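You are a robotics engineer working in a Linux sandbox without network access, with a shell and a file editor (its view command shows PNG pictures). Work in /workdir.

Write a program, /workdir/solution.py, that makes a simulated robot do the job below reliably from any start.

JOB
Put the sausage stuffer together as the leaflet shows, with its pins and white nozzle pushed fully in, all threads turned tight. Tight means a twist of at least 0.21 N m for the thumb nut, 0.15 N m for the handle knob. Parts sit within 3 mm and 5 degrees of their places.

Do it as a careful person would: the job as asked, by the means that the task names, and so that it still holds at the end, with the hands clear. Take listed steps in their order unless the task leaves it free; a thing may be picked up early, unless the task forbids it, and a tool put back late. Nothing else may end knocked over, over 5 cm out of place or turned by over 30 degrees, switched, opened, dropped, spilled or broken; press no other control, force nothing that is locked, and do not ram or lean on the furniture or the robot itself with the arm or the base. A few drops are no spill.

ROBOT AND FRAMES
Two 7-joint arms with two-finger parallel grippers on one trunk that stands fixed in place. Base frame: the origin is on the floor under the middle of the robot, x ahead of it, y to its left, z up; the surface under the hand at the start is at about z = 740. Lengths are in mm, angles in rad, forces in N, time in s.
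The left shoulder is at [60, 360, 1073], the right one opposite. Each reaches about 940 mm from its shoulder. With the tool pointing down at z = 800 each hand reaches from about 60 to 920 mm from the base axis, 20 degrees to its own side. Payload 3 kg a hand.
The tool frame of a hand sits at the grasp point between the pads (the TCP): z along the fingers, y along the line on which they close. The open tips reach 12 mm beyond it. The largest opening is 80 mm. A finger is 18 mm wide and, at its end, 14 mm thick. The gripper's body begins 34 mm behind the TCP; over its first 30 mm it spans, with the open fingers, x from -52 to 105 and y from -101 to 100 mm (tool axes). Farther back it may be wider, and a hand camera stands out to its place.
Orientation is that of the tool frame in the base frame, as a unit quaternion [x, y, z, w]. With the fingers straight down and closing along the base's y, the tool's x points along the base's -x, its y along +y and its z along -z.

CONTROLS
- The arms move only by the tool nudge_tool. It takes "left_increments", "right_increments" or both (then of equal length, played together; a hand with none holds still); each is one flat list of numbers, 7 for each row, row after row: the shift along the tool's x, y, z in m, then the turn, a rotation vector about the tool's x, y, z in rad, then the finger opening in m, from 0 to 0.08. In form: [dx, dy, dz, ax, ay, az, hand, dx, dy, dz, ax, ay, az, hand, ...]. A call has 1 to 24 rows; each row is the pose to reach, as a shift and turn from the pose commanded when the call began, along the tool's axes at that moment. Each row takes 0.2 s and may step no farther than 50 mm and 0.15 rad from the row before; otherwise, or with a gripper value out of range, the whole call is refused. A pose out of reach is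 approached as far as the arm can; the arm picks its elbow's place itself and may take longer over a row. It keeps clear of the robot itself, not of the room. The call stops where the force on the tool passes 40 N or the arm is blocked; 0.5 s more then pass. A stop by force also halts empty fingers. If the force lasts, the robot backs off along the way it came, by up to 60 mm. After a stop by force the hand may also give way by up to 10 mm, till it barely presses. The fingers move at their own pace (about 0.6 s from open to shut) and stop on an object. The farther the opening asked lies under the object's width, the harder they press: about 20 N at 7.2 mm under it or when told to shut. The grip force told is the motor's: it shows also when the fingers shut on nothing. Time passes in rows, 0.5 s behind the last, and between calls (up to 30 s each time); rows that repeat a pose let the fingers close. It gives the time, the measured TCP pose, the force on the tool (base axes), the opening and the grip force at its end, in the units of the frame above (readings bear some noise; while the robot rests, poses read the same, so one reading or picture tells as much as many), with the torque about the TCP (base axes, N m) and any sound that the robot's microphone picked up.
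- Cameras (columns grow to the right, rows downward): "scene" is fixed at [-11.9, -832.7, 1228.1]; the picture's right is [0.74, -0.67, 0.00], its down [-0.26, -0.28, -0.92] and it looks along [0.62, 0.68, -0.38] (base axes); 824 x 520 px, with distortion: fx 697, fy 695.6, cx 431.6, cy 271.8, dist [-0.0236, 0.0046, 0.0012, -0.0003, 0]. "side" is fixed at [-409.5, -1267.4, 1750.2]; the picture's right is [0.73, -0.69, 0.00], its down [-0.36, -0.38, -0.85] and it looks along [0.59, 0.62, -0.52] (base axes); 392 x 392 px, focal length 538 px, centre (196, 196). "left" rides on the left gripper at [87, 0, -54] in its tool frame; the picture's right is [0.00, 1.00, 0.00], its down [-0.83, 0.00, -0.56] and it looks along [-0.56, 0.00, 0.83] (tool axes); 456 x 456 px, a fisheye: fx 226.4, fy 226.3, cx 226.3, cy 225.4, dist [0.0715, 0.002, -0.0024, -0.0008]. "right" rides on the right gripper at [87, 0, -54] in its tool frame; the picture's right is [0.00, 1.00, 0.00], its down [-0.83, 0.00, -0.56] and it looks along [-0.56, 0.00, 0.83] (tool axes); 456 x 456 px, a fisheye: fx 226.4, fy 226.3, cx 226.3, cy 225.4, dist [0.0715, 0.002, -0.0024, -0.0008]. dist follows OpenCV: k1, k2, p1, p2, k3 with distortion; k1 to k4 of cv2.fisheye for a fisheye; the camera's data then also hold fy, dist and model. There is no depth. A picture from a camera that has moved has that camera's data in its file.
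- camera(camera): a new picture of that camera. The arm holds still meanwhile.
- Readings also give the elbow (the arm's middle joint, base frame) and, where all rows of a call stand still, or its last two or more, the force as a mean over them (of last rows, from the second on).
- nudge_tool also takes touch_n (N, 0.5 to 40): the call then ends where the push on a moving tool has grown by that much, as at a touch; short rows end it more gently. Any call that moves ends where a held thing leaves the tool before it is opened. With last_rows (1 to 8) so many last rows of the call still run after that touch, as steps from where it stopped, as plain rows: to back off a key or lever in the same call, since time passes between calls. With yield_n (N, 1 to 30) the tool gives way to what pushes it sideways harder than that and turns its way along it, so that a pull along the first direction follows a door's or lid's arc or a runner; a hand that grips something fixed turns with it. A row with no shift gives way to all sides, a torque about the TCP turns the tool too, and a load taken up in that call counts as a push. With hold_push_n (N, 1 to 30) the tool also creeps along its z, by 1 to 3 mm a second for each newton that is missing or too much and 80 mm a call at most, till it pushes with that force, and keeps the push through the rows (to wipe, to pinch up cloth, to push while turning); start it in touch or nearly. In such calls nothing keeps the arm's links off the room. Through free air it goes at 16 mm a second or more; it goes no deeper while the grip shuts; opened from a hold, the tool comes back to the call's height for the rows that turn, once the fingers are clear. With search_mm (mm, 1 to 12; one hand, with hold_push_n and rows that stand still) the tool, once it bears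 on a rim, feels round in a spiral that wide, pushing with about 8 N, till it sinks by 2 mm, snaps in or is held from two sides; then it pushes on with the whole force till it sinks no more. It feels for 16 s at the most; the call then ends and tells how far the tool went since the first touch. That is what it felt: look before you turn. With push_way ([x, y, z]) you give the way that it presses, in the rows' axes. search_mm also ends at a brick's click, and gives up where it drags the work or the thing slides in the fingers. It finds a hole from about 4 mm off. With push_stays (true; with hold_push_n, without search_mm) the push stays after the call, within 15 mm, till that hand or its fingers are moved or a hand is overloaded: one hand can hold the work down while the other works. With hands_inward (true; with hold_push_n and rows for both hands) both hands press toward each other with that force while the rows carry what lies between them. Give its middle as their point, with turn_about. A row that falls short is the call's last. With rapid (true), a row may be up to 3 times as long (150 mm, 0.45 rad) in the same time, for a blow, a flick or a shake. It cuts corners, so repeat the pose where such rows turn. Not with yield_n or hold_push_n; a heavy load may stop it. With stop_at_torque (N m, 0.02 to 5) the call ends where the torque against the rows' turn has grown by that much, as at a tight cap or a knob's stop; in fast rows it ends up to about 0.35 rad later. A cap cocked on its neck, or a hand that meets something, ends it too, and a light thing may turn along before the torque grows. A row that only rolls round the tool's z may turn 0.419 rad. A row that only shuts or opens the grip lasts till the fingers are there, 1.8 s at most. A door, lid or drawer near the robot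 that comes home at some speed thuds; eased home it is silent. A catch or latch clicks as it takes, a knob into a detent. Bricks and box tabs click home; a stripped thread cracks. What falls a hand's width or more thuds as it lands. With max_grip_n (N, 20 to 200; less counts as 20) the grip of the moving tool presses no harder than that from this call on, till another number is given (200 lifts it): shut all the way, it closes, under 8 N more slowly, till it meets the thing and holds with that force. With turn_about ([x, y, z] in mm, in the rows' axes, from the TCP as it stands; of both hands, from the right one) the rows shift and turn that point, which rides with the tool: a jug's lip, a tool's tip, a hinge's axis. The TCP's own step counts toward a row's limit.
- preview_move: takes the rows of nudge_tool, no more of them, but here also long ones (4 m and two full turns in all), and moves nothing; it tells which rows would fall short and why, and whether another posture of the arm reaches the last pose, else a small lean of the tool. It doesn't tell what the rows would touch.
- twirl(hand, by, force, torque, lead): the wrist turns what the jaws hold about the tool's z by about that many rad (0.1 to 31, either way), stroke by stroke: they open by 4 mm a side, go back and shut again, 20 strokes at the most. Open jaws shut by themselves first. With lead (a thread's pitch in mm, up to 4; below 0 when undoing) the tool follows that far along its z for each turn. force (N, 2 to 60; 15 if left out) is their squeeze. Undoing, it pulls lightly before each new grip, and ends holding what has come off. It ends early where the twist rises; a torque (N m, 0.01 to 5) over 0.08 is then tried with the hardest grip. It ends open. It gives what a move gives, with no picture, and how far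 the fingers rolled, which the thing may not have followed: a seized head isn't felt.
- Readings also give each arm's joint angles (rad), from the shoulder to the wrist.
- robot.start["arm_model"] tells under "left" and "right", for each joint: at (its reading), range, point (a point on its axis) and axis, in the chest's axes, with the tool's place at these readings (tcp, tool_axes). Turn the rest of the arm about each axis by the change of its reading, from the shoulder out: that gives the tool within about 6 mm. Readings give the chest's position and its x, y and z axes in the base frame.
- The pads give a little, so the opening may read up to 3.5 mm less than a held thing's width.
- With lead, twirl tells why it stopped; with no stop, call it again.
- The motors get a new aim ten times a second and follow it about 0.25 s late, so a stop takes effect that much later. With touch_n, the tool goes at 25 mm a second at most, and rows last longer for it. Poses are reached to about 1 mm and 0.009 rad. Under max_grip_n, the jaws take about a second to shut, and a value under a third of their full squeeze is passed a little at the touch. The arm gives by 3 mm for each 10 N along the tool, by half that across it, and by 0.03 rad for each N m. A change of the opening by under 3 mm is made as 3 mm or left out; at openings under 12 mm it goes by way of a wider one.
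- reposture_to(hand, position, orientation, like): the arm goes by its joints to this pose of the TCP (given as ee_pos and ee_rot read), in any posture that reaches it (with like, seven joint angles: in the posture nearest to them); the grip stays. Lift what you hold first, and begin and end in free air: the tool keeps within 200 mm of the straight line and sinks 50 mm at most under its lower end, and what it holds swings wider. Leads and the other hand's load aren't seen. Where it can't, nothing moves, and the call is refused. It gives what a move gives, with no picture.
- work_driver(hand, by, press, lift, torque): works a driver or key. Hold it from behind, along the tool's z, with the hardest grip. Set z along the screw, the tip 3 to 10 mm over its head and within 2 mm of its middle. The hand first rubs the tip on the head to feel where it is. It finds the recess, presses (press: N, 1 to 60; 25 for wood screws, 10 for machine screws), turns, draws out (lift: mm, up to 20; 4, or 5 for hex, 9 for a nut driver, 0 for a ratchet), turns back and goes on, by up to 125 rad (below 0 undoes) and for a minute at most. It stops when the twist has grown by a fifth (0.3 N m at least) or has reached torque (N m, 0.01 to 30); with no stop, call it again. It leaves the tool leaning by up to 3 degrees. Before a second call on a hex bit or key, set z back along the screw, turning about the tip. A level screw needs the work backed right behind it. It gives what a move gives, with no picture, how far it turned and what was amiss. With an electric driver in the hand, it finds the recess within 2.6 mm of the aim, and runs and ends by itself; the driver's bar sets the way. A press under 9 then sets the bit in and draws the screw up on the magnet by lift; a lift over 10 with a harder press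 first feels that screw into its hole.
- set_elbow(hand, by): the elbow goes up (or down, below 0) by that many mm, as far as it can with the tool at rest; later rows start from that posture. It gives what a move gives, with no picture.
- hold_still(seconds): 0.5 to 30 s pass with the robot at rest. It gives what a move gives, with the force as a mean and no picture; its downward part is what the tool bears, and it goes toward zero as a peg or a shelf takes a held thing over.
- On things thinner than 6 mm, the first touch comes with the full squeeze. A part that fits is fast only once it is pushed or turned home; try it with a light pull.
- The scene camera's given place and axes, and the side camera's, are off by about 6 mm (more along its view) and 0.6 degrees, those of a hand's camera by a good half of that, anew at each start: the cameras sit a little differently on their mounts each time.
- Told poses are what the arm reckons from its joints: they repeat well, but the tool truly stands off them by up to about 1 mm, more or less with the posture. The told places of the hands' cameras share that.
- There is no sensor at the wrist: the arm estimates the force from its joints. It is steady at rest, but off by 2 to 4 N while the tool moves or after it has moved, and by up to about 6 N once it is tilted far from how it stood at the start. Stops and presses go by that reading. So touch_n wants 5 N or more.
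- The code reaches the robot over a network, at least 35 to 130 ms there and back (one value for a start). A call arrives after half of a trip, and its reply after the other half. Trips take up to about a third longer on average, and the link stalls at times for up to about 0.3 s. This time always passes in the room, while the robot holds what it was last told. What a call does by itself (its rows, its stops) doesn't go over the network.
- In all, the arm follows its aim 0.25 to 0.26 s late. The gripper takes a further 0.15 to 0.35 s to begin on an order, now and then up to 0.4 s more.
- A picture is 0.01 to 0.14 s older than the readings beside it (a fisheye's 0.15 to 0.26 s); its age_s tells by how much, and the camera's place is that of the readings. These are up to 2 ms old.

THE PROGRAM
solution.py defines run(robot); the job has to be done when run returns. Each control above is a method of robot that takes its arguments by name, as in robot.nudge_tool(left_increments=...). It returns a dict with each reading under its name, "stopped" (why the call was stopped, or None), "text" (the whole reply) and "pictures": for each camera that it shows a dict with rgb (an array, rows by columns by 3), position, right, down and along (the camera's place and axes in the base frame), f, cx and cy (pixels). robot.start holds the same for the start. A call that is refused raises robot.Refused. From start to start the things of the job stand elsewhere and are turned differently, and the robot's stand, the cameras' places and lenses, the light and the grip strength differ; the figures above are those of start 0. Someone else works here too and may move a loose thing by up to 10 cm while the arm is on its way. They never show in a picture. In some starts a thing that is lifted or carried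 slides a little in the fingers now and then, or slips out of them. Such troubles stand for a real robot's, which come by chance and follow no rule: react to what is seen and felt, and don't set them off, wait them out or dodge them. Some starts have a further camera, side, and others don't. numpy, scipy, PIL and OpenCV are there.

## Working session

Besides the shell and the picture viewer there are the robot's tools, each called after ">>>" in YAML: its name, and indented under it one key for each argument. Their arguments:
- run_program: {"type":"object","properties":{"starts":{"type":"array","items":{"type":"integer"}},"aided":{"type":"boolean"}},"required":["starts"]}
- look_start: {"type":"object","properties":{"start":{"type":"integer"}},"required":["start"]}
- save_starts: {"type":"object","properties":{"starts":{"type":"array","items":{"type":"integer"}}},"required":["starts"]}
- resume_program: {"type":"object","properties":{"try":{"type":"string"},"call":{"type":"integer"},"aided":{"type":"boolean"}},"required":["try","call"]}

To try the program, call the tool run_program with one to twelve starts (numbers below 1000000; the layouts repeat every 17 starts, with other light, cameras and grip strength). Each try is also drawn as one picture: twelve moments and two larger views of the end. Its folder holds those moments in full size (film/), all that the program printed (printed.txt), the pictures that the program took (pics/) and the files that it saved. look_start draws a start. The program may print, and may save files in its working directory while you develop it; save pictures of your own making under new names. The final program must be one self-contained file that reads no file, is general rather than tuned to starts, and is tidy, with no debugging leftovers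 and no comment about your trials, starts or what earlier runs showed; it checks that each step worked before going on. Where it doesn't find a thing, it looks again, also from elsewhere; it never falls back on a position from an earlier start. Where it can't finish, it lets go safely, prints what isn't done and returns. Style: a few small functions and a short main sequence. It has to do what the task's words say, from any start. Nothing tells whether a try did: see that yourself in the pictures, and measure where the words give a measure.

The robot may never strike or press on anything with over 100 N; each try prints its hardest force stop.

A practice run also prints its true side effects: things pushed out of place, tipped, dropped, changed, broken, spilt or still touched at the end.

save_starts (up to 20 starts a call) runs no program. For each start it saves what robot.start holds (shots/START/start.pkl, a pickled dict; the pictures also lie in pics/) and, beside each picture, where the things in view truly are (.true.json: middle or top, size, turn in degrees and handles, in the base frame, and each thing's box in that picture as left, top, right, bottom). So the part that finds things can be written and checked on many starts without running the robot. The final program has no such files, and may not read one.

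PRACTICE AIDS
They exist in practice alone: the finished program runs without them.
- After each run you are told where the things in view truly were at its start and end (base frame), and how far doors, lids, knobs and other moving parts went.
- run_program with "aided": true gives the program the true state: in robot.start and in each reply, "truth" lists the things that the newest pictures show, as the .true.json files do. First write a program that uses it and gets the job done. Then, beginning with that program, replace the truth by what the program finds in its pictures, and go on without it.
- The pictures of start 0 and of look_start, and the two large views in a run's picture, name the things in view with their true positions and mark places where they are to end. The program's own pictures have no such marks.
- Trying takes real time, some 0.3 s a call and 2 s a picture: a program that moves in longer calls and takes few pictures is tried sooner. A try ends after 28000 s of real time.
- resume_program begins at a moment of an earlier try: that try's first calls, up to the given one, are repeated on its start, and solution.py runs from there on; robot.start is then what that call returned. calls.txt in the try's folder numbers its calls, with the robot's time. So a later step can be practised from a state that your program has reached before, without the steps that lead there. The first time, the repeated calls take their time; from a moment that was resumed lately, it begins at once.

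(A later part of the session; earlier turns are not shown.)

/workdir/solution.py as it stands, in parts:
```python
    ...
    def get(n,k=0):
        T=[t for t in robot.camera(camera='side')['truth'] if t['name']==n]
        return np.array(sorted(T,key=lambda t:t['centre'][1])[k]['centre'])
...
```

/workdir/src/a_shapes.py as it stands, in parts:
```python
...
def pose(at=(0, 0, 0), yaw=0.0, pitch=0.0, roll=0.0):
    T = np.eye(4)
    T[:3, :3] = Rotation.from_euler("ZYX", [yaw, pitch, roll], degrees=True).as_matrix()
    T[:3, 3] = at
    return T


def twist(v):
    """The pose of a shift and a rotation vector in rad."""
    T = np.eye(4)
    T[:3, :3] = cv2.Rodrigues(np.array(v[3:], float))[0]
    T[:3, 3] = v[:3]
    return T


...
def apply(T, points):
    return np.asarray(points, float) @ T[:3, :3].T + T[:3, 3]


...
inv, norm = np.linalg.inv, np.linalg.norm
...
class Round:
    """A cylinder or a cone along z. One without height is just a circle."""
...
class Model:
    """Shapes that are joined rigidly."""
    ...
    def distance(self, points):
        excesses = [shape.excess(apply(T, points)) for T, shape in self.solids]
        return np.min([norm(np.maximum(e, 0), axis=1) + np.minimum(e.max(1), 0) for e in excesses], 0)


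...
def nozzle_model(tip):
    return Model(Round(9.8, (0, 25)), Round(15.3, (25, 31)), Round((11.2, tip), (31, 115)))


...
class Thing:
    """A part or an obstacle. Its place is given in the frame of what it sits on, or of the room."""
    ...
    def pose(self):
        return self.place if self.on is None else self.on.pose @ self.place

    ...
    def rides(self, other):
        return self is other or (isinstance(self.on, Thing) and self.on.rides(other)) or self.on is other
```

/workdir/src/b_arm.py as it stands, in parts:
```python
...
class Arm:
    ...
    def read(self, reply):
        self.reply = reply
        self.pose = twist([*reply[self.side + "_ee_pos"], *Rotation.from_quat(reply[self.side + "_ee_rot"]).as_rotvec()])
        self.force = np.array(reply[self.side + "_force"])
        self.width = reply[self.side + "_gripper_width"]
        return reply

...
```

```bash
cd /workdir && ls && cat src/a_shapes.py
```

```text
D4.pkl
D5.pkl
Dh.pkl
base4.pkl
base5.pkl
d1.py
d2.py
d3.py
dev.py
dims.py
geo0.py
lib0.py
pics
runs
shots
solution.py
src
start0
t1.py
t2.py
tools.py
v
vis.py
"""Puts the sausage stuffer together in the order of its leaflet. Lengths in mm, angles in degrees."""
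import itertools

import cv2
import numpy as np
from scipy.spatial.transform import Rotation

TABLE = 740.0
UP = np.array([0.0, 0.0, 1.0])


class Trouble(Exception):
    """A step did not work."""


# ---------------------------------------------------------------- frames and shapes

def pose(at=(0, 0, 0), yaw=0.0, pitch=0.0, roll=0.0):
    T = np.eye(4)
    T[:3, :3] = Rotation.from_euler("ZYX", [yaw, pitch, roll], degrees=True).as_matrix()
    T[:3, 3] = at
    return T


def twist(v):
    """The pose of a shift and a rotation vector in rad."""
    T = np.eye(4)
    T[:3, :3] = cv2.Rodrigues(np.array(v[3:], float))[0]
    T[:3, 3] = v[:3]
    return T


def untwist(T):
    return np.r_[T[:3, 3], Rotation.from_matrix(T[:3, :3]).as_rotvec()]


def shifted(T, by):
    return twist([*by, 0, 0, 0]) @ T


def apply(T, points):
    return np.asarray(points, float) @ T[:3, :3].T + T[:3, 3]


def unit(v):
    return v / (np.linalg.norm(v, axis=-1, keepdims=True) + 1e-12)


def heading(v):
    return np.degrees(np.arctan2(v[1], v[0]))


def wrap(angle):
    return (angle + 180) % 360 - 180


inv, norm = np.linalg.inv, np.linalg.norm


class Box:
    """A block. One without thickness is just an outline; one that is not seen is only an obstacle."""

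    def __init__(self, x, y, z, frame=np.eye(4), seen=True):
        low, high = np.array([x, y, z], float).T
        self.frame, self.half, self.seen = frame @ pose((low + high) / 2), np.abs(high - low) / 2, seen

    def edges(self, eye, step):
        points, tangents = [], []
        for axis in np.flatnonzero(self.half):
            n = int(2 * self.half[axis] / step + 1.4)
            for s, t in itertools.product((-1, 1), repeat=2):
                line = np.stack([(2 * np.arange(n) + 1) / n - 1, np.full(n, s), np.full(n, t)], 1)
                points.append(np.roll(line, axis, 1) * self.half)
                tangents.append(np.tile(np.eye(3)[axis], (n, 1)))
        return np.vstack(points), np.vstack(tangents)

    def span(self, eye, rays):
        """Where rays from the eye go in and come out."""
        a, b = (0.2 - self.half - eye) / rays, (self.half - 0.2 - eye) / rays
        return np.minimum(a, b).max(1), np.maximum(a, b).min(1)

    def excess(self, points):
        return np.abs(points) - self.half


class Round:
    """A cylinder or a cone along z. One without height is just a circle."""

    def __init__(self, radius, z, at=(0, 0), frame=np.eye(4), seen=True):
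        self.radii = np.broadcast_to(np.array(radius, float), 2)
        self.frame, self.seen = frame @ pose((*at, (z[0] + z[1]) / 2)), seen
        self.half = np.array([self.radii.max(), self.radii.max(), (z[1] - z[0]) / 2])

    def edges(self, eye, step):
        h, n = self.half[2], max(int(2 * np.pi * self.half[0] / step + 0.4), 12)
        c, s = np.cos(np.arange(n) * 2 * np.pi / n), np.sin(np.arange(n) * 2 * np.pi / n)
        ends = list(zip(self.radii, (-h, h)))[:2 if h else 1]
        points = [np.stack([r * c, r * s, np.full(n, z)], 1) for r, z in ends]
        tangents = [np.stack([-s, c, 0 * c], 1)] * len(ends)
        for side in (-1, 1) if h else ():
            radius = self.radii.mean() + np.diff(self.radii)[0] * eye[2] / (2 * h)
            a = np.arctan2(eye[1], eye[0]) + side * np.arccos(np.clip(radius / (np.hypot(*eye[:2]) + 1e-6), -1, 1))
            low, high = (np.array([r * np.cos(a), r * np.sin(a), z]) for r, z in ends)
            n = int(2 * h / step + 1.4)
            points.append(low + np.outer((np.arange(n) + 0.5) / n, high - low))
            tangents.append(np.tile(unit(high - low), (n, 1)))
        return np.vstack(points), np.vstack(tangents)

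    def span(self, eye, rays):
        h, r, flat = self.half[2] - 0.2, self.radii.min() - 0.2, (rays[:, :2] ** 2).sum(1)
        a, b, middle = (-h - eye[2]) / rays[:, 2], (h - eye[2]) / rays[:, 2], -rays[:, :2] @ eye[:2] / flat
        square = middle ** 2 - (eye[:2] @ eye[:2] - r * r) / flat
        root = np.sign(square) * np.sqrt(np.abs(square))
        return np.maximum(np.minimum(a, b), middle - root), np.minimum(np.maximum(a, b), middle + root)

    def excess(self, points):
        radius = np.interp(points[:, 2], [-self.half[2], self.half[2]], self.radii)
        return np.stack([np.hypot(points[:, 0], points[:, 1]) - radius, np.abs(points[:, 2]) - self.half[2]], 1)


class Model:
    """Shapes that are joined rigidly."""

    def __init__(self, *shapes):
        self.shapes = shapes
        self.solids = [(inv(s.frame), s) for s in shapes if s.half.min() > 0]
        self.cloud = np.vstack([apply(s.frame, s.edges(np.array([0, 1e4, 0]), 7)[0]) for _, s in self.solids])
        self.middle = (self.cloud.min(0) + self.cloud.max(0)) / 2
        self.radius = norm(self.cloud - self.middle, axis=1).max()

    def outline(self, eye, step):
        edges = [(s.frame, *s.edges(apply(inv(s.frame), eye), step)) for s in self.shapes if s.seen]
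        return np.vstack([apply(T, p) for T, p, _ in edges]), np.vstack([t @ T[:3, :3].T for T, _, t in edges])

    def hides(self, eye, points):
        hidden = np.zeros(len(points), bool)
        for T, shape in self.solids:
            near, far = shape.span(apply(T, eye), (points - eye) @ T[:3, :3].T + 1e-9)
            hidden |= (near < far) & (near < 1) & (far > 0)
        return hidden

    def distance(self, points):
        excesses = [shape.excess(apply(T, points)) for T, shape in self.solids]
        return np.min([norm(np.maximum(e, 0), axis=1) + np.minimum(e.max(1), 0) for e in excesses], 0)


ALONG_Y = pose(roll=-90)
LEANING = pose((0, -96, 0), roll=-25)


def base_shapes():
    yield from (Box((-125, 125), (-78, 70), (0, 14)), Round(49, (14, 24)), Round(45.8, (24, 24)),
                Round(3.2, (14, 45), (67.4, 50)))
    for side in (-1, 1):
        x = 88 * side
        yield from (Box((x - 16.8, x + 16.8), (-12.8, 12.8), (14, 56)), Box((x - 10.5, x + 10.5), (-7.5, 7.5), (56, 56)),
                    Box((15.5 * side, 21 * side), (-67, -55), (14, 44)))
        yield from (Round(3.5, (y, y), (x, -40), ALONG_Y) for y in (-12.8, 12.8))


def nozzle_model(tip):
    return Model(Round(9.8, (0, 25)), Round(15.3, (25, 31)), Round((11.2, tip), (31, 115)))


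MODELS = {
    "base": Model(*base_shapes()),
    "holder": Model(Box((-80, 80), (-62.5, 12.5), (0, 6), seen=False), Box((-80, 80), (12.5, 62.5), (0, 30)),
                    *(Box((x, x + 8), (-53, -12), (6, 26), seen=False) for x in (-50, 27))),
    "leaflet": Model(Box((-210, 210), (0, 3), (0, 292), LEANING), Box((-130, 130), (-60, 97), (0, 3), seen=False),
                     Box((-130, 130), (0, 45), (0, 170), seen=False)),
    "yellow nozzle": nozzle_model(5.3),
    "white nozzle": nozzle_model(8.5),
    "column": Model(Box((-10, 10), (-7, 7), (0, 150)), Round(3.7, (150, 176))),
    "pin": Model(Box((-8.3, 8.3), (-30, -4), (-7.8, 7.8)), Round(2.9, (-4, 29.5), frame=ALONG_Y)),
    "barrel": Model(Round(43, (0, 115)), Round(40.1, (115, 115)), Round(14.5, (-72, -41), (0, -24.5), ALONG_Y),
                    Round(10.8, (-72, -72), (0, -24.5), ALONG_Y)),
    "plunger": Model(Round(38.8, (0, 20)), Round(7, (20, 190)), Round(3.9, (190, 219.5))),
    "cover": Model(Round(39, (0, 8), seen=False), Round(46, (8, 12)), Round(15, (12, 28)), Round(7.7, (28, 28))),
    "bar": Model(Box((-106, 106), (-16, 16), (0, 12)), Round(7.8, (12, 12)), *(Round(4.8, (12, 12), (x, 0)) for x in (-88, 88))),
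    "handle": Model(Box((-50, 50), (-13, 13), (0, 15.5)), Round(5, (15.5, 15.5))),
    "nut": Model(Round(9, (0, 8), seen=False), Round(15.7, (8, 21.5))),
    "knob": Model(Round(9, (0, 8), seen=False), Round(13.8, (8, 23.3))),
}


def gripper_shapes(opening):
    yield from (Box((-22, 22), (-101, 101), (-62, -34)), Box((-31, 31), (-103, 103), (-104, -62)))
    for side in (-1, 1):
        y = side * opening / 2
        yield from (Box((-9, 9), (y, y + 14 * side), (-8, 12)), Box((-11, 11), (y + 4 * side, y + 27 * side), (-34, -8)))


def hand_model(opening):
    """The gripper with its back block, the wrist, the camera and the camera's stalk."""
    return Model(*gripper_shapes(opening), Box((-52, -22), (-17, 17), (-83, -45)), Round(50, (-260, -104)),
                 Box((-35, 35), (-95, 95), (-145, -104)), Box((-13, 13), (-13, 13), (-26, -2), pose((87, 0, -54), pitch=-34)),
                 Box((0, 66), (-6, 6), (-6, 6), pose((26, 0, -96), pitch=-25)))


class Thing:
    """A part or an obstacle. Its place is given in the frame of what it sits on, or of the room."""

    def __init__(self, kind, place, on=None):
        self.kind, self.model, self.place, self.on = kind, MODELS.get(kind), place, on

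    @property
    def pose(self):
        return self.place if self.on is None else self.on.pose @ self.place

    def put(self, T, on=None):
        self.place, self.on = T if on is None else inv(on.pose) @ T, on

    def rides(self, other):
        return self is other or (isinstance(self.on, Thing) and self.on.rides(other)) or self.on is other
```

```bash
cd /workdir && cat src/b_arm.py src/c_vision.py dev.py tools.py lib0.py
```

```text
# ---------------------------------------------------------------- arms

DOWN = pose(pitch=180)


def tool_pose(at, yaw=0.0, tilt=0.0):
    """The fingers point down and by the tilt towards the yaw; the camera rides behind them."""
    return pose(at, yaw, -tilt) @ DOWN


class Arm:
    def __init__(self, robot, side):
        self.robot, self.side, self.sign = robot, side, 1 if side == "left" else -1
        self.shoulder = np.add(robot.start["chest position"], robot.start["arm_model"][side]["point"][0])
        self.mount = np.zeros(6)
        self.read(robot.start)
        self.opening = 80.0

    def read(self, reply):
        self.reply = reply
        self.pose = twist([*reply[self.side + "_ee_pos"], *Rotation.from_quat(reply[self.side + "_ee_rot"]).as_rotvec()])
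        self.force = np.array(reply[self.side + "_force"])
        self.width = reply[self.side + "_gripper_width"]
        return reply

    def nudge(self, poses, openings=None, **options):
        """One call through these poses. Returns why it stopped, if it did."""
        rows = []
        for T, opening in zip(poses, openings or [self.opening] * len(poses)):
            step = untwist(inv(self.pose) @ T)
            rows += [*step[:3] / 1000, *step[3:], opening / 1000]
            self.opening = opening
        return self.read(self.robot.nudge_tool(**{self.side + "_increments": [float(v) for v in rows]}, **options))["stopped"]

    def joints(self, T):
        """About where the wrist and the elbow are at this pose, and how far the hand is rolled from mid-range."""
        flange = T[:3, 3] - 207 * T[:3, 2]
        out = unit(np.cross(np.cross(T[:3, 2], flange - self.shoulder), T[:3, 2]))
        wrist = flange - 88 * out
        line = wrist - self.shoulder
        along = (327 ** 2 - 393 ** 2 + line @ line) / (2 * norm(line))
        above = unit(np.cross(np.cross(line, UP), line)) * np.sqrt(max(327 ** 2 - along ** 2, 0))
        roll = wrap(heading([-out @ T[:3, 0], -out @ T[:3, 1]]) + 45 * self.sign)
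        return wrist, self.shoulder + along * unit(line) + above, roll

    def strain(self, T):
        """0 at ease; from 1 on the pose is out of reach."""
        wrist, _, roll = self.joints(T)
        stretch = norm(wrist - self.shoulder)
        return max((stretch - 600) / 108, (330 - stretch) / 100, (abs(roll) - 110) / 40, 0)

    def line(self, start, end, step=40.0):
        """Poses from start to end, the hand rolling the way that its joint allows."""
        ends = []
        for T in (start, end):
            axis = np.cross(-UP, T[:3, 2])
            lean = unit(axis) * np.arccos(np.clip(-T[2, 2], -1, 1))
            yaw = heading(-(twist([0, 0, 0, *-lean]) @ T)[:3, 0])
            middle = heading(T[:3, 3] - self.shoulder) - 45 * self.sign + self.joints(T)[2]
            ends.append(np.r_[T[:3, 3], lean, np.radians(middle + wrap(yaw - middle))])
        change = ends[1] - ends[0]
        n = int(max(norm(change[:3]) / step, norm(change[3:]) / 0.125)) + 1
        return [twist(v[:6]) @ twist([0, 0, 0, 0, 0, v[6]]) @ DOWN for v in ends[0] + np.outer(np.arange(1, n + 1) / n, change)]

    def follow(self, *waypoints, step=40.0, **options):
        poses = [T for a, b in zip((self.pose, *waypoints), waypoints) for T in self.line(a, b, step)]
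        while poses:
            if norm(untwist(inv(self.pose) @ poses[0])[3:]) > 0.148 or norm(poses[0][:3, 3] - self.pose[:3, 3]) > 49:
                poses[:1] = self.line(self.pose, poses[0], step)
            stopped = self.nudge(poses[:20], **options)
            if stopped:
                return stopped
            poses = poses[20:]

    def settle(self, T, within=0.3):
        """Takes out what is left of the error after a move through free air."""
        for _ in range(3):
            error = untwist(inv(self.pose) @ T)
            if norm(error[:3]) < within and norm(error[3:]) < within / 80:
                break
            self.follow(T)

    def jaws(self, opening):
        self.nudge([self.pose] * 3, [opening] * 3)


# ---------------------------------------------------------------- pictures

class View:
    """A picture of a hand's camera, taken at rest."""

    def __init__(self, arm, picture):
        self.arm, self.tool, self.opening, self.lens = arm, arm.pose, arm.width, picture
        self.hand = Model(*gripper_shapes(arm.width))
        self.rgb = picture["rgb"].astype(np.float32)
        axes = np.array([picture[k] for k in ("right", "down", "along")]).T
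        self.told = twist([*picture["position"], *Rotation.from_matrix(axes).as_rotvec()])

    @property
    def frame(self):
        return self.told @ twist(self.arm.mount)

    def project(self, points):
        q = apply(inv(self.frame), points)
        r = np.hypot(q[..., 0], q[..., 1]) + 1e-9
        angle = np.arctan2(r, q[..., 2])
        bent = angle * np.polyval([*self.lens["dist"][::-1], 1], angle ** 2) / r
        return q[..., :2] * bent[..., None] * [self.lens["f"], self.lens["fy"]] + [self.lens["cx"], self.lens["cy"]]

    def sees(self, points, things):
        eye, size = self.frame[:3, 3], self.rgb.shape[0]
        px = self.project(points) - size / 2
        free = (np.abs(px).max(1) < 0.48 * size) & (np.hypot(*px.T) < 0.55 * size)
        rays = unit(points - eye)
        for T, model in [(self.tool, self.hand), *((t.pose, t.model) for t in things)]:
            near = free & (norm(np.cross(rays, apply(T, model.middle) - eye), axis=1) < model.radius + 5)
            if near.any():
                free[near] = ~model.hides(apply(inv(T), eye), apply(inv(T), points[near]))
        return free

    def edges(self, points, tangents, reach):
        """The strongest edge within reach pixels of each point: its place, its normal and its contrast."""
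        px = self.project(points)
        along = unit(self.project(points + 0.1 * tangents) - px)
        normal = along[:, ::-1] * [1, -1]
        s = np.arange(-np.ceil(reach) - 1, np.ceil(reach) + 1.1, 0.5)
        line = px[:, None] + s[:, None] * normal[:, None]
        profile = sum(sample(self.rgb, line + k * along[:, None], cv2.INTER_CUBIC) for k in (-1, 0, 1)) / 3
        contrast = norm(profile[:, 3:-1] - profile[:, 1:-3], axis=2)
        light = np.maximum(profile, 0) ** 2.2
        slope = norm(light[:, 2:] - light[:, :-2], axis=2)
        a, b, c = slope[:, :-2], slope[:, 1:-1], slope[:, 2:]
        contrast *= (b >= a) & (b >= c)
        best = np.argmax(contrast * np.exp(-(s[2:-2] / reach) ** 2), 1)
        a, b, c, contrast = (v[np.arange(len(px)), best] for v in (a, b, c, contrast))
        offset = s[2:-2][best] + 0.25 * np.clip((c - a) / np.maximum(2 * b - a - c, 1e-6), -1, 1)
        return px + offset[:, None] * normal, normal, contrast


def sample(image, pixels, how=cv2.INTER_LINEAR):
    return cv2.remap(image, pixels.astype(np.float32), None, how)


def visible_outline(view, thing, things):
    """The edge points of a thing that the view shows, in the thing's frame, about two pixels apart."""
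    T = thing.pose
    eye = apply(inv(T), view.frame[:3, 3])
    points, tangents = thing.model.outline(eye, max(norm(eye - thing.model.middle) / 110, 1))
    placed = apply(T, points)
    keep = view.sees(placed, things) & (placed[:, 2] > TABLE + 2.5)
    return points[keep], tangents[keep] @ T[:3, :3].T


def fit(views, loose, things, reaches=(4, 3, 2, 1.5, 1.2), mounts=()):
    """Moves things, and camera mounts, till the model's edges lie on the pictures' edges.

    loose gives for each thing how far it may be off: three shifts and three turns, along its own axes."""
    starts = [(thing, thing.place) for thing in loose]
    spread = np.concatenate([np.r_[s[:3], np.radians(s[3:])] for s in loose.values()] + [[3, 3, 3, 0.006, 0.006, 0.006]] * len(mounts))
    x = np.concatenate([np.zeros(6 * len(loose))] + [arm.mount for arm in mounts])
    free = np.flatnonzero(spread)

    def adopt(values):
        values = values.reshape(-1, 6)
        for (thing, start), v in zip(starts, values):
            thing.place = start @ twist(v)
        for arm, v in zip(mounts, values[len(starts):]):
            arm.mount = v.copy()

    def misses(values):
        adopt(values)
        return np.concatenate([((view.project(apply(thing.pose, points)) - found) * normal).sum(1)
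                               for view, thing, points, found, normal, _ in marks])

    for reach in reaches:
        marks = []
        for view, thing in itertools.product(views, things):
            if any(thing.rides(other) for other in loose):
                points, tangents = visible_outline(view, thing, things)
                if len(points):
                    marks.append((view, thing, points, *view.edges(apply(thing.pose, points), tangents, reach)))
        if not marks:
            return
        strength = np.clip(np.concatenate([m[-1] for m in marks]) / 12, 0, 1) ** 2
        miss = misses(x)
        J = np.stack([(misses(x + 1e-4 * spread * (np.arange(len(x)) == i)) - miss) / 1e-4 for i in free], 1)
        step = np.zeros(len(free))
        for _ in range(8):
            weight = strength / (1 + ((miss + J @ step) / (0.35 * reach)) ** 2) ** 2
            step = -np.linalg.solve(J.T @ (J * weight[:, None]) + np.eye(len(free)), J.T @ (weight * miss) + x[free] / spread[free])
        x[free] += step * spread[free]
        adopt(x)


def agreement(views, thing, things):
    """The share of the thing's outline that has an edge right under it, and how many points that rests on."""
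    hits = [np.zeros(0)]
    for view in views:
        points, tangents = visible_outline(view, thing, things)
        if len(points):
            found, _, contrast = view.edges(apply(thing.pose, points), tangents, 2.5)
            miss = norm(found - view.project(apply(thing.pose, points)), axis=1)
            hits.append(np.clip(contrast / 10, 0, 1) * np.exp(-(miss / 0.9) ** 2))
    hits = np.concatenate(hits)
    return hits.sum() / max(len(hits), 1), len(hits)
import glob,os
for _f in sorted(glob.glob('/workdir/src/[a-c]_*.py')): exec(compile(open(_f).read(),_f,'exec'))
import pickle
from tools import montage
class FakeArm:
    def __init__(s,side): s.side=side; s.mount=np.zeros(6)
def load_views(f):
    D=pickle.load(open(f,'rb')); A={k:FakeArm(k) for k in('left','right')}; V=[]
    for d in D:
        a=A[d['side']]; a.pose=np.eye(4); a.pose[:3,:3]=d['R']; a.pose[:3,3]=d['p']; a.width=d.get('open',80); V.append(View(a,d['pic']))
    return D,A,V
def overlay(v,show,things=None,size=500,gain=1.3,full=False,pad=10):
    things=show if things is None else things
    px=[v.project(apply(t.pose,visible_outline(v,t,things)[0])) for t in show]
    px=np.vstack(px+[np.zeros((0,2))])
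    if full or len(px)==0: lo,hi=np.zeros(2),np.full(2,456.)
    else: lo=px.min(0)-pad; hi=px.max(0)+pad
    s=size/(hi-lo).max()
    M=np.array([[s,0,-lo[0]*s],[0,s,-lo[1]*s]])
    im=cv2.warpAffine(v.rgb,M,tuple(((hi-lo)*s).astype(int)),flags=cv2.INTER_CUBIC)
    im=(255*np.clip(im/255,0,1)**(1/gain)).astype(np.uint8)[...,::-1].copy()
    for q in (px-lo)*s: cv2.circle(im,(int(q[0]*4),int(q[1]*4)),3,(255,255,0),-1,cv2.LINE_AA,2)
    return im[::-1,::-1].copy()
import cv2, numpy as np, json, pickle, glob
def crop(src,box,scale,out):
    im=cv2.imread(src)
    x0,y0,x1,y1=box
    c=cv2.resize(im[y0:y1,x0:x1],None,fx=scale,fy=scale,interpolation=cv2.INTER_CUBIC)
    cv2.imwrite(out,c)
def montage(files,cols,out,scale=1,labels=None):
    ims=[cv2.imread(f) if isinstance(f,str) else f for f in files]
    ims=[cv2.resize(i,None,fx=scale,fy=scale,interpolation=cv2.INTER_CUBIC if scale>1 else cv2.INTER_AREA) for i in ims]
    h=max(i.shape[0] for i in ims); w=max(i.shape[1] for i in ims)
    rows=(len(ims)+cols-1)//cols
    M=np.zeros((rows*h,cols*w,3),np.uint8)
    for k,i in enumerate(ims):
        M[k//cols*h:k//cols*h+i.shape[0],k%cols*w:k%cols*w+i.shape[1]]=i
        if labels: cv2.putText(M,str(labels[k]),(k%cols*w+3,k//cols*h+14),0,0.45,(0,255,255),1)
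    cv2.imwrite(out,M)
import numpy as np, pickle
from scipy.spatial.transform import Rotation as Rot
def down(yaw_deg, tilt_deg=0):
    R=Rot.from_euler('z',yaw_deg,degrees=True).as_matrix()@np.diag([-1.,1,-1])
    return R@Rot.from_euler('y',-tilt_deg,degrees=True).as_matrix()
class Arm:
    def __init__(s,robot,side):
        s.robot,s.side=robot,side; s.take(robot.start); s.open=s.width
    def take(s,r):
        s.r=r; k=s.side+'_'
        if k+'ee_pos' in r:
            s.p=np.array(r[k+'ee_pos'],float); s.R=Rot.from_quat(r[k+'ee_rot']).as_matrix()
            s.f=np.array(r[k+'force']); s.m=np.array(r[k+'moment']); s.width=r[k+'gripper_width']; s.q=np.array(r[k+'joint angles'])
        return r
    def rows(s,p,R,step=45,rstep=0.14):
        d=s.R.T@(np.array(p,float)-s.p); w=Rot.from_matrix(s.R.T@R).as_rotvec()
        n=max(1,int(np.ceil(np.linalg.norm(d)/step)),int(np.ceil(np.linalg.norm(w)/rstep)))
        return d,w,n
    def move(s,p,R=None,grip=None,step=45,**kw):
        R=s.R if R is None else R
        if grip is not None: s.open=grip
        for it in range(4):
            d,w,n=s.rows(p,R,step)
            m=min(n,24)
            rows=[]
            for i in range(1,m+1): rows+=list(d*i/n/1000)+list(w*i/n)+[s.open/1000]
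            r=s.take(s.robot.nudge_tool(**{s.side+'_increments':[float(x) for x in rows]},**kw))
            if r['stopped'] or m==n: return r
    def pic(s):
        return s.robot.camera(camera=s.side)['pictures'][s.side]
CAMP=np.array([87,0,-54.]); CAMA=np.array([-0.562,0,0.827])
def view(arm,target,dist,yaw,tilt):
    R=down(yaw,tilt)
    cam=np.array(target,float)-R@CAMA*dist
    return arm.move(cam-R@CAMP,R)
```

View /workdir/start0/pics/000_scene.png

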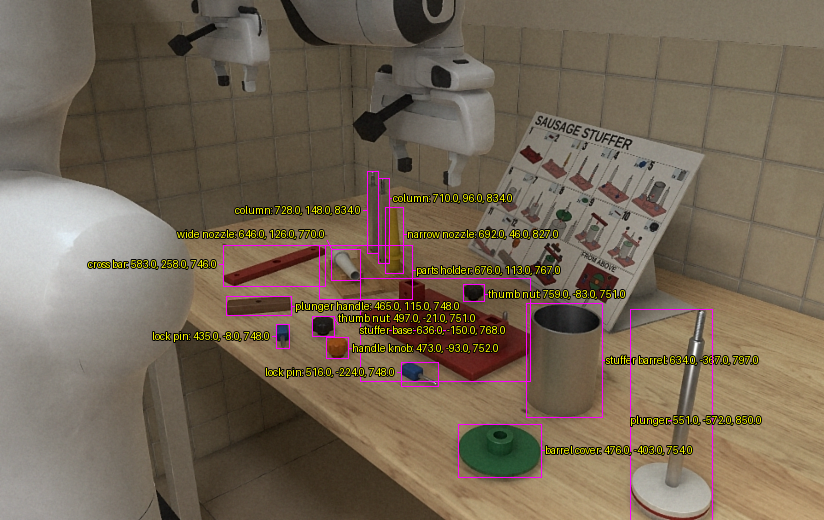

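```bash
cd /workdir && ls runs shots/0 shots/0/pics && cat shots/0/pics/*scene.true.json | head -c 3500; cat solution.py; python -c "
import pickle
d=pickle.load(open('shots/0/start.pkl','rb'))
print(d.keys()); print(d['arm_model'])"
```

```text
runs:
002_start2
003_start2
004_start5
005_start5
006_start5
007_start4

shots/0:
pics
start.pkl

shots/0/pics:
000_left.json
000_left.png
000_left.true.json
000_right.json
000_right.png
000_right.true.json
000_scene.json
000_scene.png
000_scene.true.json
000_side.json
000_side.png
000_side.true.json
{"time_s": 0.0, "things": [{"name": "stuffer base", "centre": [636.0, -150.0, 768.0], "size": [250.0, 148.0, 56.0], "yaw": -90.0, "tilt": 0, "foot_top_z": [740.0, 796.0], "box": [360, 278, 530, 381]}, {"name": "column", "centre": [728.0, 148.0, 834.0], "size": [20.0, 14.0, 176.0], "yaw": -109.0, "tilt": 0, "foot_top_z": [746.0, 922.0], "box": [367, 171, 378, 253]}, {"name": "lock pin", "centre": [516.0, -224.0, 748.0], "size": [18.0, 60.0, 16.0], "yaw": -177.0, "tilt": 0, "foot_top_z": [740.0, 756.0], "box": [401, 362, 438, 386]}, {"name": "column", "centre": [710.0, 96.0, 834.0], "size": [20.0, 14.0, 176.0], "yaw": -109.0, "tilt": 0, "foot_top_z": [746.0, 922.0], "box": [378, 178, 389, 263]}, {"name": "lock pin", "centre": [435.0, -8.0, 748.0], "size": [18.0, 60.0, 16.0], "yaw": 150.0, "tilt": 0, "foot_top_z": [740.0, 756.0], "box": [276, 324, 289, 348]}, {"name": "stuffer barrel", "centre": [634.0, -367.0, 797.0], "size": [86.0, 115.0, 115.0], "yaw": 118.0, "tilt": 0, "foot_top_z": [740.0, 855.0], "box": [526, 303, 602, 417]}, {"name": "wide nozzle", "centre": [646.0, 126.0, 770.0], "size": [29.0, 31.0, 115.0], "yaw": -91.0, "tilt": 90, "foot_top_z": [755.0, 784.0], "box": [331, 249, 360, 280]}, {"name": "plunger", "centre": [551.0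, -572.0, 850.0], "size": [78.0, 78.0, 220.0], "yaw": -177.0, "tilt": 0, "foot_top_z": [740.0, 960.0], "box": [630, 309, 712, 527]}, {"name": "barrel cover", "centre": [476.0, -403.0, 754.0], "size": [92.0, 92.0, 28.0], "yaw": -132.0, "tilt": 0, "foot_top_z": [740.0, 768.0], "box": [458, 424, 541, 477]}, {"name": "cross bar", "centre": [583.0, 258.0, 746.0], "size": [212.0, 32.0, 12.0], "yaw": 7.0, "tilt": 0, "foot_top_z": [740.0, 752.0], "box": [223, 245, 325, 286]}, {"name": "plunger handle", "centre": [465.0, 115.0, 748.0], "size": [100.0, 26.0, 16.0], "yaw": 150.0, "tilt": 0, "foot_top_z": [740.0, 756.0], "box": [226, 296, 291, 315]}, {"name": "narrow nozzle", "centre": [692.0, 46.0, 827.0], "size": [29.0, 31.0, 115.0], "yaw": -109.0, "tilt": 0, "foot_top_z": [770.0, 885.0], "box": [385, 207, 403, 273]}, {"name": "thumb nut", "centre": [497.0, -21.0, 751.0], "size": [32.0, 32.0, 22.0], "yaw": -103.0, "tilt": 0, "foot_top_z": [740.0, 762.0], "box": [312, 316, 334, 336]}, {"name": "thumb nut", "centre": [759.0, -83.0, 751.0], "size": [32.0, 32.0, 22.0], "yaw": -55.0, "tilt": 0, "foot_top_z": [740.0, 762.0], "box": [463, 284, 484, 301]}, {"name": "handle knob", "centre": [473.0, -93.0, 752.0], "size": [28.0, 28.0, 24.0], "yaw": 7.0, "tilt": 0, "foot_top_z": [740.0, 764.0], "box": [326, 337, 348, 358]}, {"name": "parts holder", "centre": [676.0, 113.0, 767.0], "size": [160.0, 125.0, 55.0], "yaw": -109.0, "tilt": 0, "foot_top_z": [740.0, 795.0], "box": [319, 245, 412, 299]}]}exec(open('/workdir/lib0.py').read())
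def run(robot):
    R=Arm(robot,'right'); L=Arm(robot,'left')
    D=[]
    def shot(A,name,t,d,yaw,tilt):
        r=view(A,t,d,yaw,tilt)
        if r['stopped'] or 'reach' in r['text']: print(name,r['stopped'],'reach')
        p0=A.p
        A.take(robot.hold_still(seconds=0.6)); p1=A.p
        r=A.take(robot.camera(camera=A.side))
        if len(D)<8: print(name,p0,p1-p0,A.p-p1)
        D.append(dict(name=name,pic=r['pictures'][A.side],p=A.p,R=A.R,truth=r.get('truth'),side=A.side,q=A.q,open=A.width))
    def up(A,z=1080,yaw=0):
        A.move([A.p[0],A.p[1],z]); A.move(A.p,down(yaw))
    def get(n,k=0):
        T=[t for t in robot.camera(camera='side')['truth'] if t['name']==n]
        return np.array(sorted(T,key=lambda t:t['centre'][1])[k]['centre'])
    def around(A,name,t,views):
        up(A); A.move([t[0]-40,t[1],1080])
        for d,yaw,tilt in views:
            shot(A,name,t,d,yaw,tilt)
            A.move(A.p+[0,0,60])
    L.move([400,480,1100])
    b=get('stuffer base')
    around(R,'base',b,[(260,0,-25),(220,0,10),(220,45,0),(240,90,0),(260,-45,-10),(260,-90,-10),(200,0,-25)])
    around(R,'nut',get('thumb nut',0),[(135,0,-30),(135,0,15),(135,60,0)])
    around(R,'cover',get('barrel cover'),[(150,0,-30),(150,0,10),(150,-60,0)])
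    around(R,'knob',get('handle knob'),[(135,90,-20),(135,90,15),(135,50,0)])
    around(R,'barrel',get('stuffer barrel')+[0,0,10],[(230,0,-25),(220,40,10),(220,90,0)])
    around(R,'plunger',get('plunger')+[0,0,20],[(260,0,0),(230,0,30),(240,70,20),(250,-40,25)])
    up(R); R.move([450,-450,1100])
    b=get('stuffer base')
    around(L,'base',b,[(260,0,-25),(220,0,10),(220,-45,0),(240,-90,0),(260,45,-10),(260,-135,-10),(200,0,-25)])
    around(L,'pin',get('lock pin',1),[(135,0,-30),(135,0,10),(135,-80,0),(135,60,-10)])
    around(L,'handle',get('plunger handle'),[(150,0,-30),(150,0,10),(150,-70,0)])
    around(L,'bar',get('cross bar'),[(200,0,-20),(200,0,10),(220,-70,0)])
    around(L,'holder',get('wide nozzle')+[30,0,50],[(260,0,-15),(220,0,20),(230,-50,20),(240,-90,10),(240,40,15)])
    up(L)
    pickle.dump(D,open('D.pkl','wb'))
dict_keys(['stopped', 'text', 'clock', 'left_ee_pos', 'left_ee_rot', 'left_force', 'left_moment', 'left_gripper_width', 'left_gripper_force', 'left_joint angles', 'left_elbow', 'right_ee_pos', 'right_ee_rot', 'right_force', 'right_moment', 'right_gripper_width', 'right_gripper_force', 'right_joint angles', 'right_elbow', 'chest position', 'chest axes', 'pictures', 'arm_model'])
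{'left': {'at': [-0.01309, -0.10751, 0.06213, 2.18742, 0.00733, 1.06168, 0.04573], 'range': [[-2.86234, 2.86234], [-1.72788, 1.72788], [-2.86234, 2.86234], [0.10472, 3.03687], [-2.86234, 2.86234], [-0.57596, 3.12414], [-3.64774, 2.07694]], 'point': [[60.0, 360.0, 0.0], [60.0, 360.0, 0.0], [26.1, 359.6, 314.2], [108.0, 355.5, 323.0], [483.1, 338.1, 207.8], [483.1, 338.1, 207.8], [571.0, 334.1, 100.8]], 'axis': [[0.0, 0.0, -1.0], [-0.0132, 0.9999, 0.0], [0.1074, 0.0014, -0.9942], [0.0485, 0.9988, 0.0067], [-0.8722, 0.0391, 0.4875], [0.0449, 0.999, 0.0002], [0.0001, -0.0002, 1.0]], 'slides': [False, False, False, False, False, False, False], 'tcp': [571.0, 334.2, 0.8], 'tool_axes': [[-1.0, -0.0008, 0.0001], [-0.0008, 1.0, 0.0002], [-0.0001, 0.0002, -1.0]]}, 'right': {'at': [0.27855, 0.08133, 0.08221, 2.13314, -0.00785, 0.92694, 0.36565], 'range': [[-2.86234, 2.86234], [-1.72788, 1.72788], [-2.86234, 2.86234], [0.10472, 3.03687], [-2.86234, 2.86234], [-0.57596, 3.12414], [-3.64774, 2.07694]], 'point': [[60.0, -360.0, 0.0], [60.0, -360.0, 0.0], [84.7, -352.9, 315.0], [161.6, -323.9, 308.3], [495.0, -197.1, 143.9], [495.0, -197.1, 143.9], [577.2, -165.6, 37.0]], 'axis': [[0.0, 0.0, 1.0], [-0.275, 0.9615, 0.0], [0.0781, 0.0223, 0.9967], [-0.3527, 0.9357, 0.0067], [0.7472, 0.2859, -0.5999], [-0.3571, 0.9341, 0.0004], [0.0003, 0.0005, -1.0]], 'slides': [False, False, False, False, False, False, False], 'tcp': [577.3, -165.5, -63.0], 'tool_axes': [[-1.0, 0.0004, -0.0003], [0.0004, 1.0, 0.0005], [0.0003, 0.0005, -1.0]]}}
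```

```bash
cd /workdir && python - <<'E'
import re
s=open('src/a_shapes.py').read()
s=s.replace('''def nozzle_model(tip):
    return Model(Round(9.8, (0, 25)), Round(15.3, (25, 31)), Round((11.2, tip), (31, 115)))
''','''def nozzle_model(tip, frame):
    return Model(*(Round(r, z, frame=frame) for r, z in ((9.8, (0, 25)), (15.3, (25, 31)), ((11.2, tip), (31, 115)))))
''').replace('nozzle_model(5.3)','nozzle_model(5.3, pose())').replace('nozzle_model(8.5)','nozzle_model(8.5, pose(roll=90))')
s=s.replace('''        self.middle = (self.cloud.min(0) + self.cloud.max(0)) / 2
        self.radius = norm(self.cloud - self.middle, axis=1).max()
''','''        self.middle, self.half = (self.cloud.min(0) + self.cloud.max(0)) / 2, np.ptp(self.cloud, axis=0) / 2
        self.radius = norm(self.cloud - self.middle, axis=1).max()
''')
s=s.replace('''for e in excesses], 0)

''','''for e in excesses], 0)

    def gap(self, other, T, most):
        """How near another model, at pose T in this one's frame, comes; up to most."""
        if norm(apply(T, other.middle) - self.middle) < self.radius + other.radius + most:
            for model, points in ((self, apply(T, other.cloud)), (other, apply(inv(T), self.cloud))):
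                points = points[(np.abs(points - model.middle) < model.half + most).all(1)]
                most = min(most, model.distance(points).min()) if len(points) else most
        return most

''')
s=s.replace('''def hand_model(opening):''','''@functools.cache
def hand_model(opening):''').replace('import itertools','import functools\nimport itertools')
s=s.replace('''        return self is other or (isinstance(self.on, Thing) and self.on.rides(other)) or self.on is other''','''        return self is other or self.on is other or (isinstance(self.on, Thing) and self.on.rides(other))''')
open('src/a_shapes.py','w').write(s)
s=open('src/c_vision.py').read()
s=s.replace("thing.place = start @ twist(v)","thing.place = twist(v) @ start if isinstance(thing.on, Arm) else start @ twist(v)")
s=s.replace("three shifts and three turns, along its own axes.","three shifts and three turns, along its own\n    axes, or along the tool's if it is held.")
open('src/c_vision.py','w').write(s)
E
python --version
cat > layouts.py <<'E'
import json,glob
NAMES={'stuffer base':'base','column':'column','lock pin':'pin','stuffer barrel':'barrel','wide nozzle':'white nozzle','narrow nozzle':'yellow nozzle','plunger':'plunger','barrel cover':'cover','cross bar':'bar','plunger handle':'handle','thumb nut':'nut','handle knob':'knob','parts holder':'holder'}
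def truth_list(k):
    out=[]
    for f in sorted(glob.glob(f'/workdir/shots/{k%17}/pics/*.true.json')):
        for t in json.load(open(f))['things']:
            if not any(o['name']==t['name'] and o['centre']==t['centre'] for o in out): out.append(t)
    return out
def things_from(truth):
    T=[]
    for t in truth:
        kind=NAMES.get(t['name'],'leaflet' if 'leaf' in t['name'] or 'instr' in t['name'] else None)
        if kind is None: print('unknown',t); continue
        P=pose((*t['centre'][:2],t['foot_top_z'][0]),t['yaw'])
        if kind=='base': P=P@pose((0,4,0))
        if kind=='barrel': P=P@pose((0,14.5,0))
        if kind=='pin': P=P@pose((0,0,8))
        if kind in('column','white nozzle','yellow nozzle'): continue
        T.append(Thing(kind,P))
        if kind=='holder':
            h=T[-1]
            T+=[Thing('column',pose((-50,37.5,6)),h),Thing('column',pose((5,37.5,6)),h),Thing('yellow nozzle',pose((58,37.5,30)),h),Thing('white nozzle',pose((-59,-32.5,29.5),90),h)]
    return T
E
python - <<'E'
exec(open('/workdir/dev.py').read()); exec(open('/workdir/layouts.py').read())
for k in range(17):
    tl=truth_list(k); print(k,len(tl),[ (t['name'],t['centre'],t['yaw']) for t in tl if t['name'] not in NAMES])
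E
```

```text
Python 3.13.15
0 16 []
1 16 []
2 16 [('leaflet', [892.0, -233.0, 873.0], -92.0)]
3 16 []
4 16 [('leaflet', [857.0, -119.0, 873.0], -98.0)]
5 16 []
6 16 []
7 16 []
8 16 []
9 16 []
10 16 []
11 15 []
12 16 []
13 16 []
14 16 []
15 16 []
16 16 []
```

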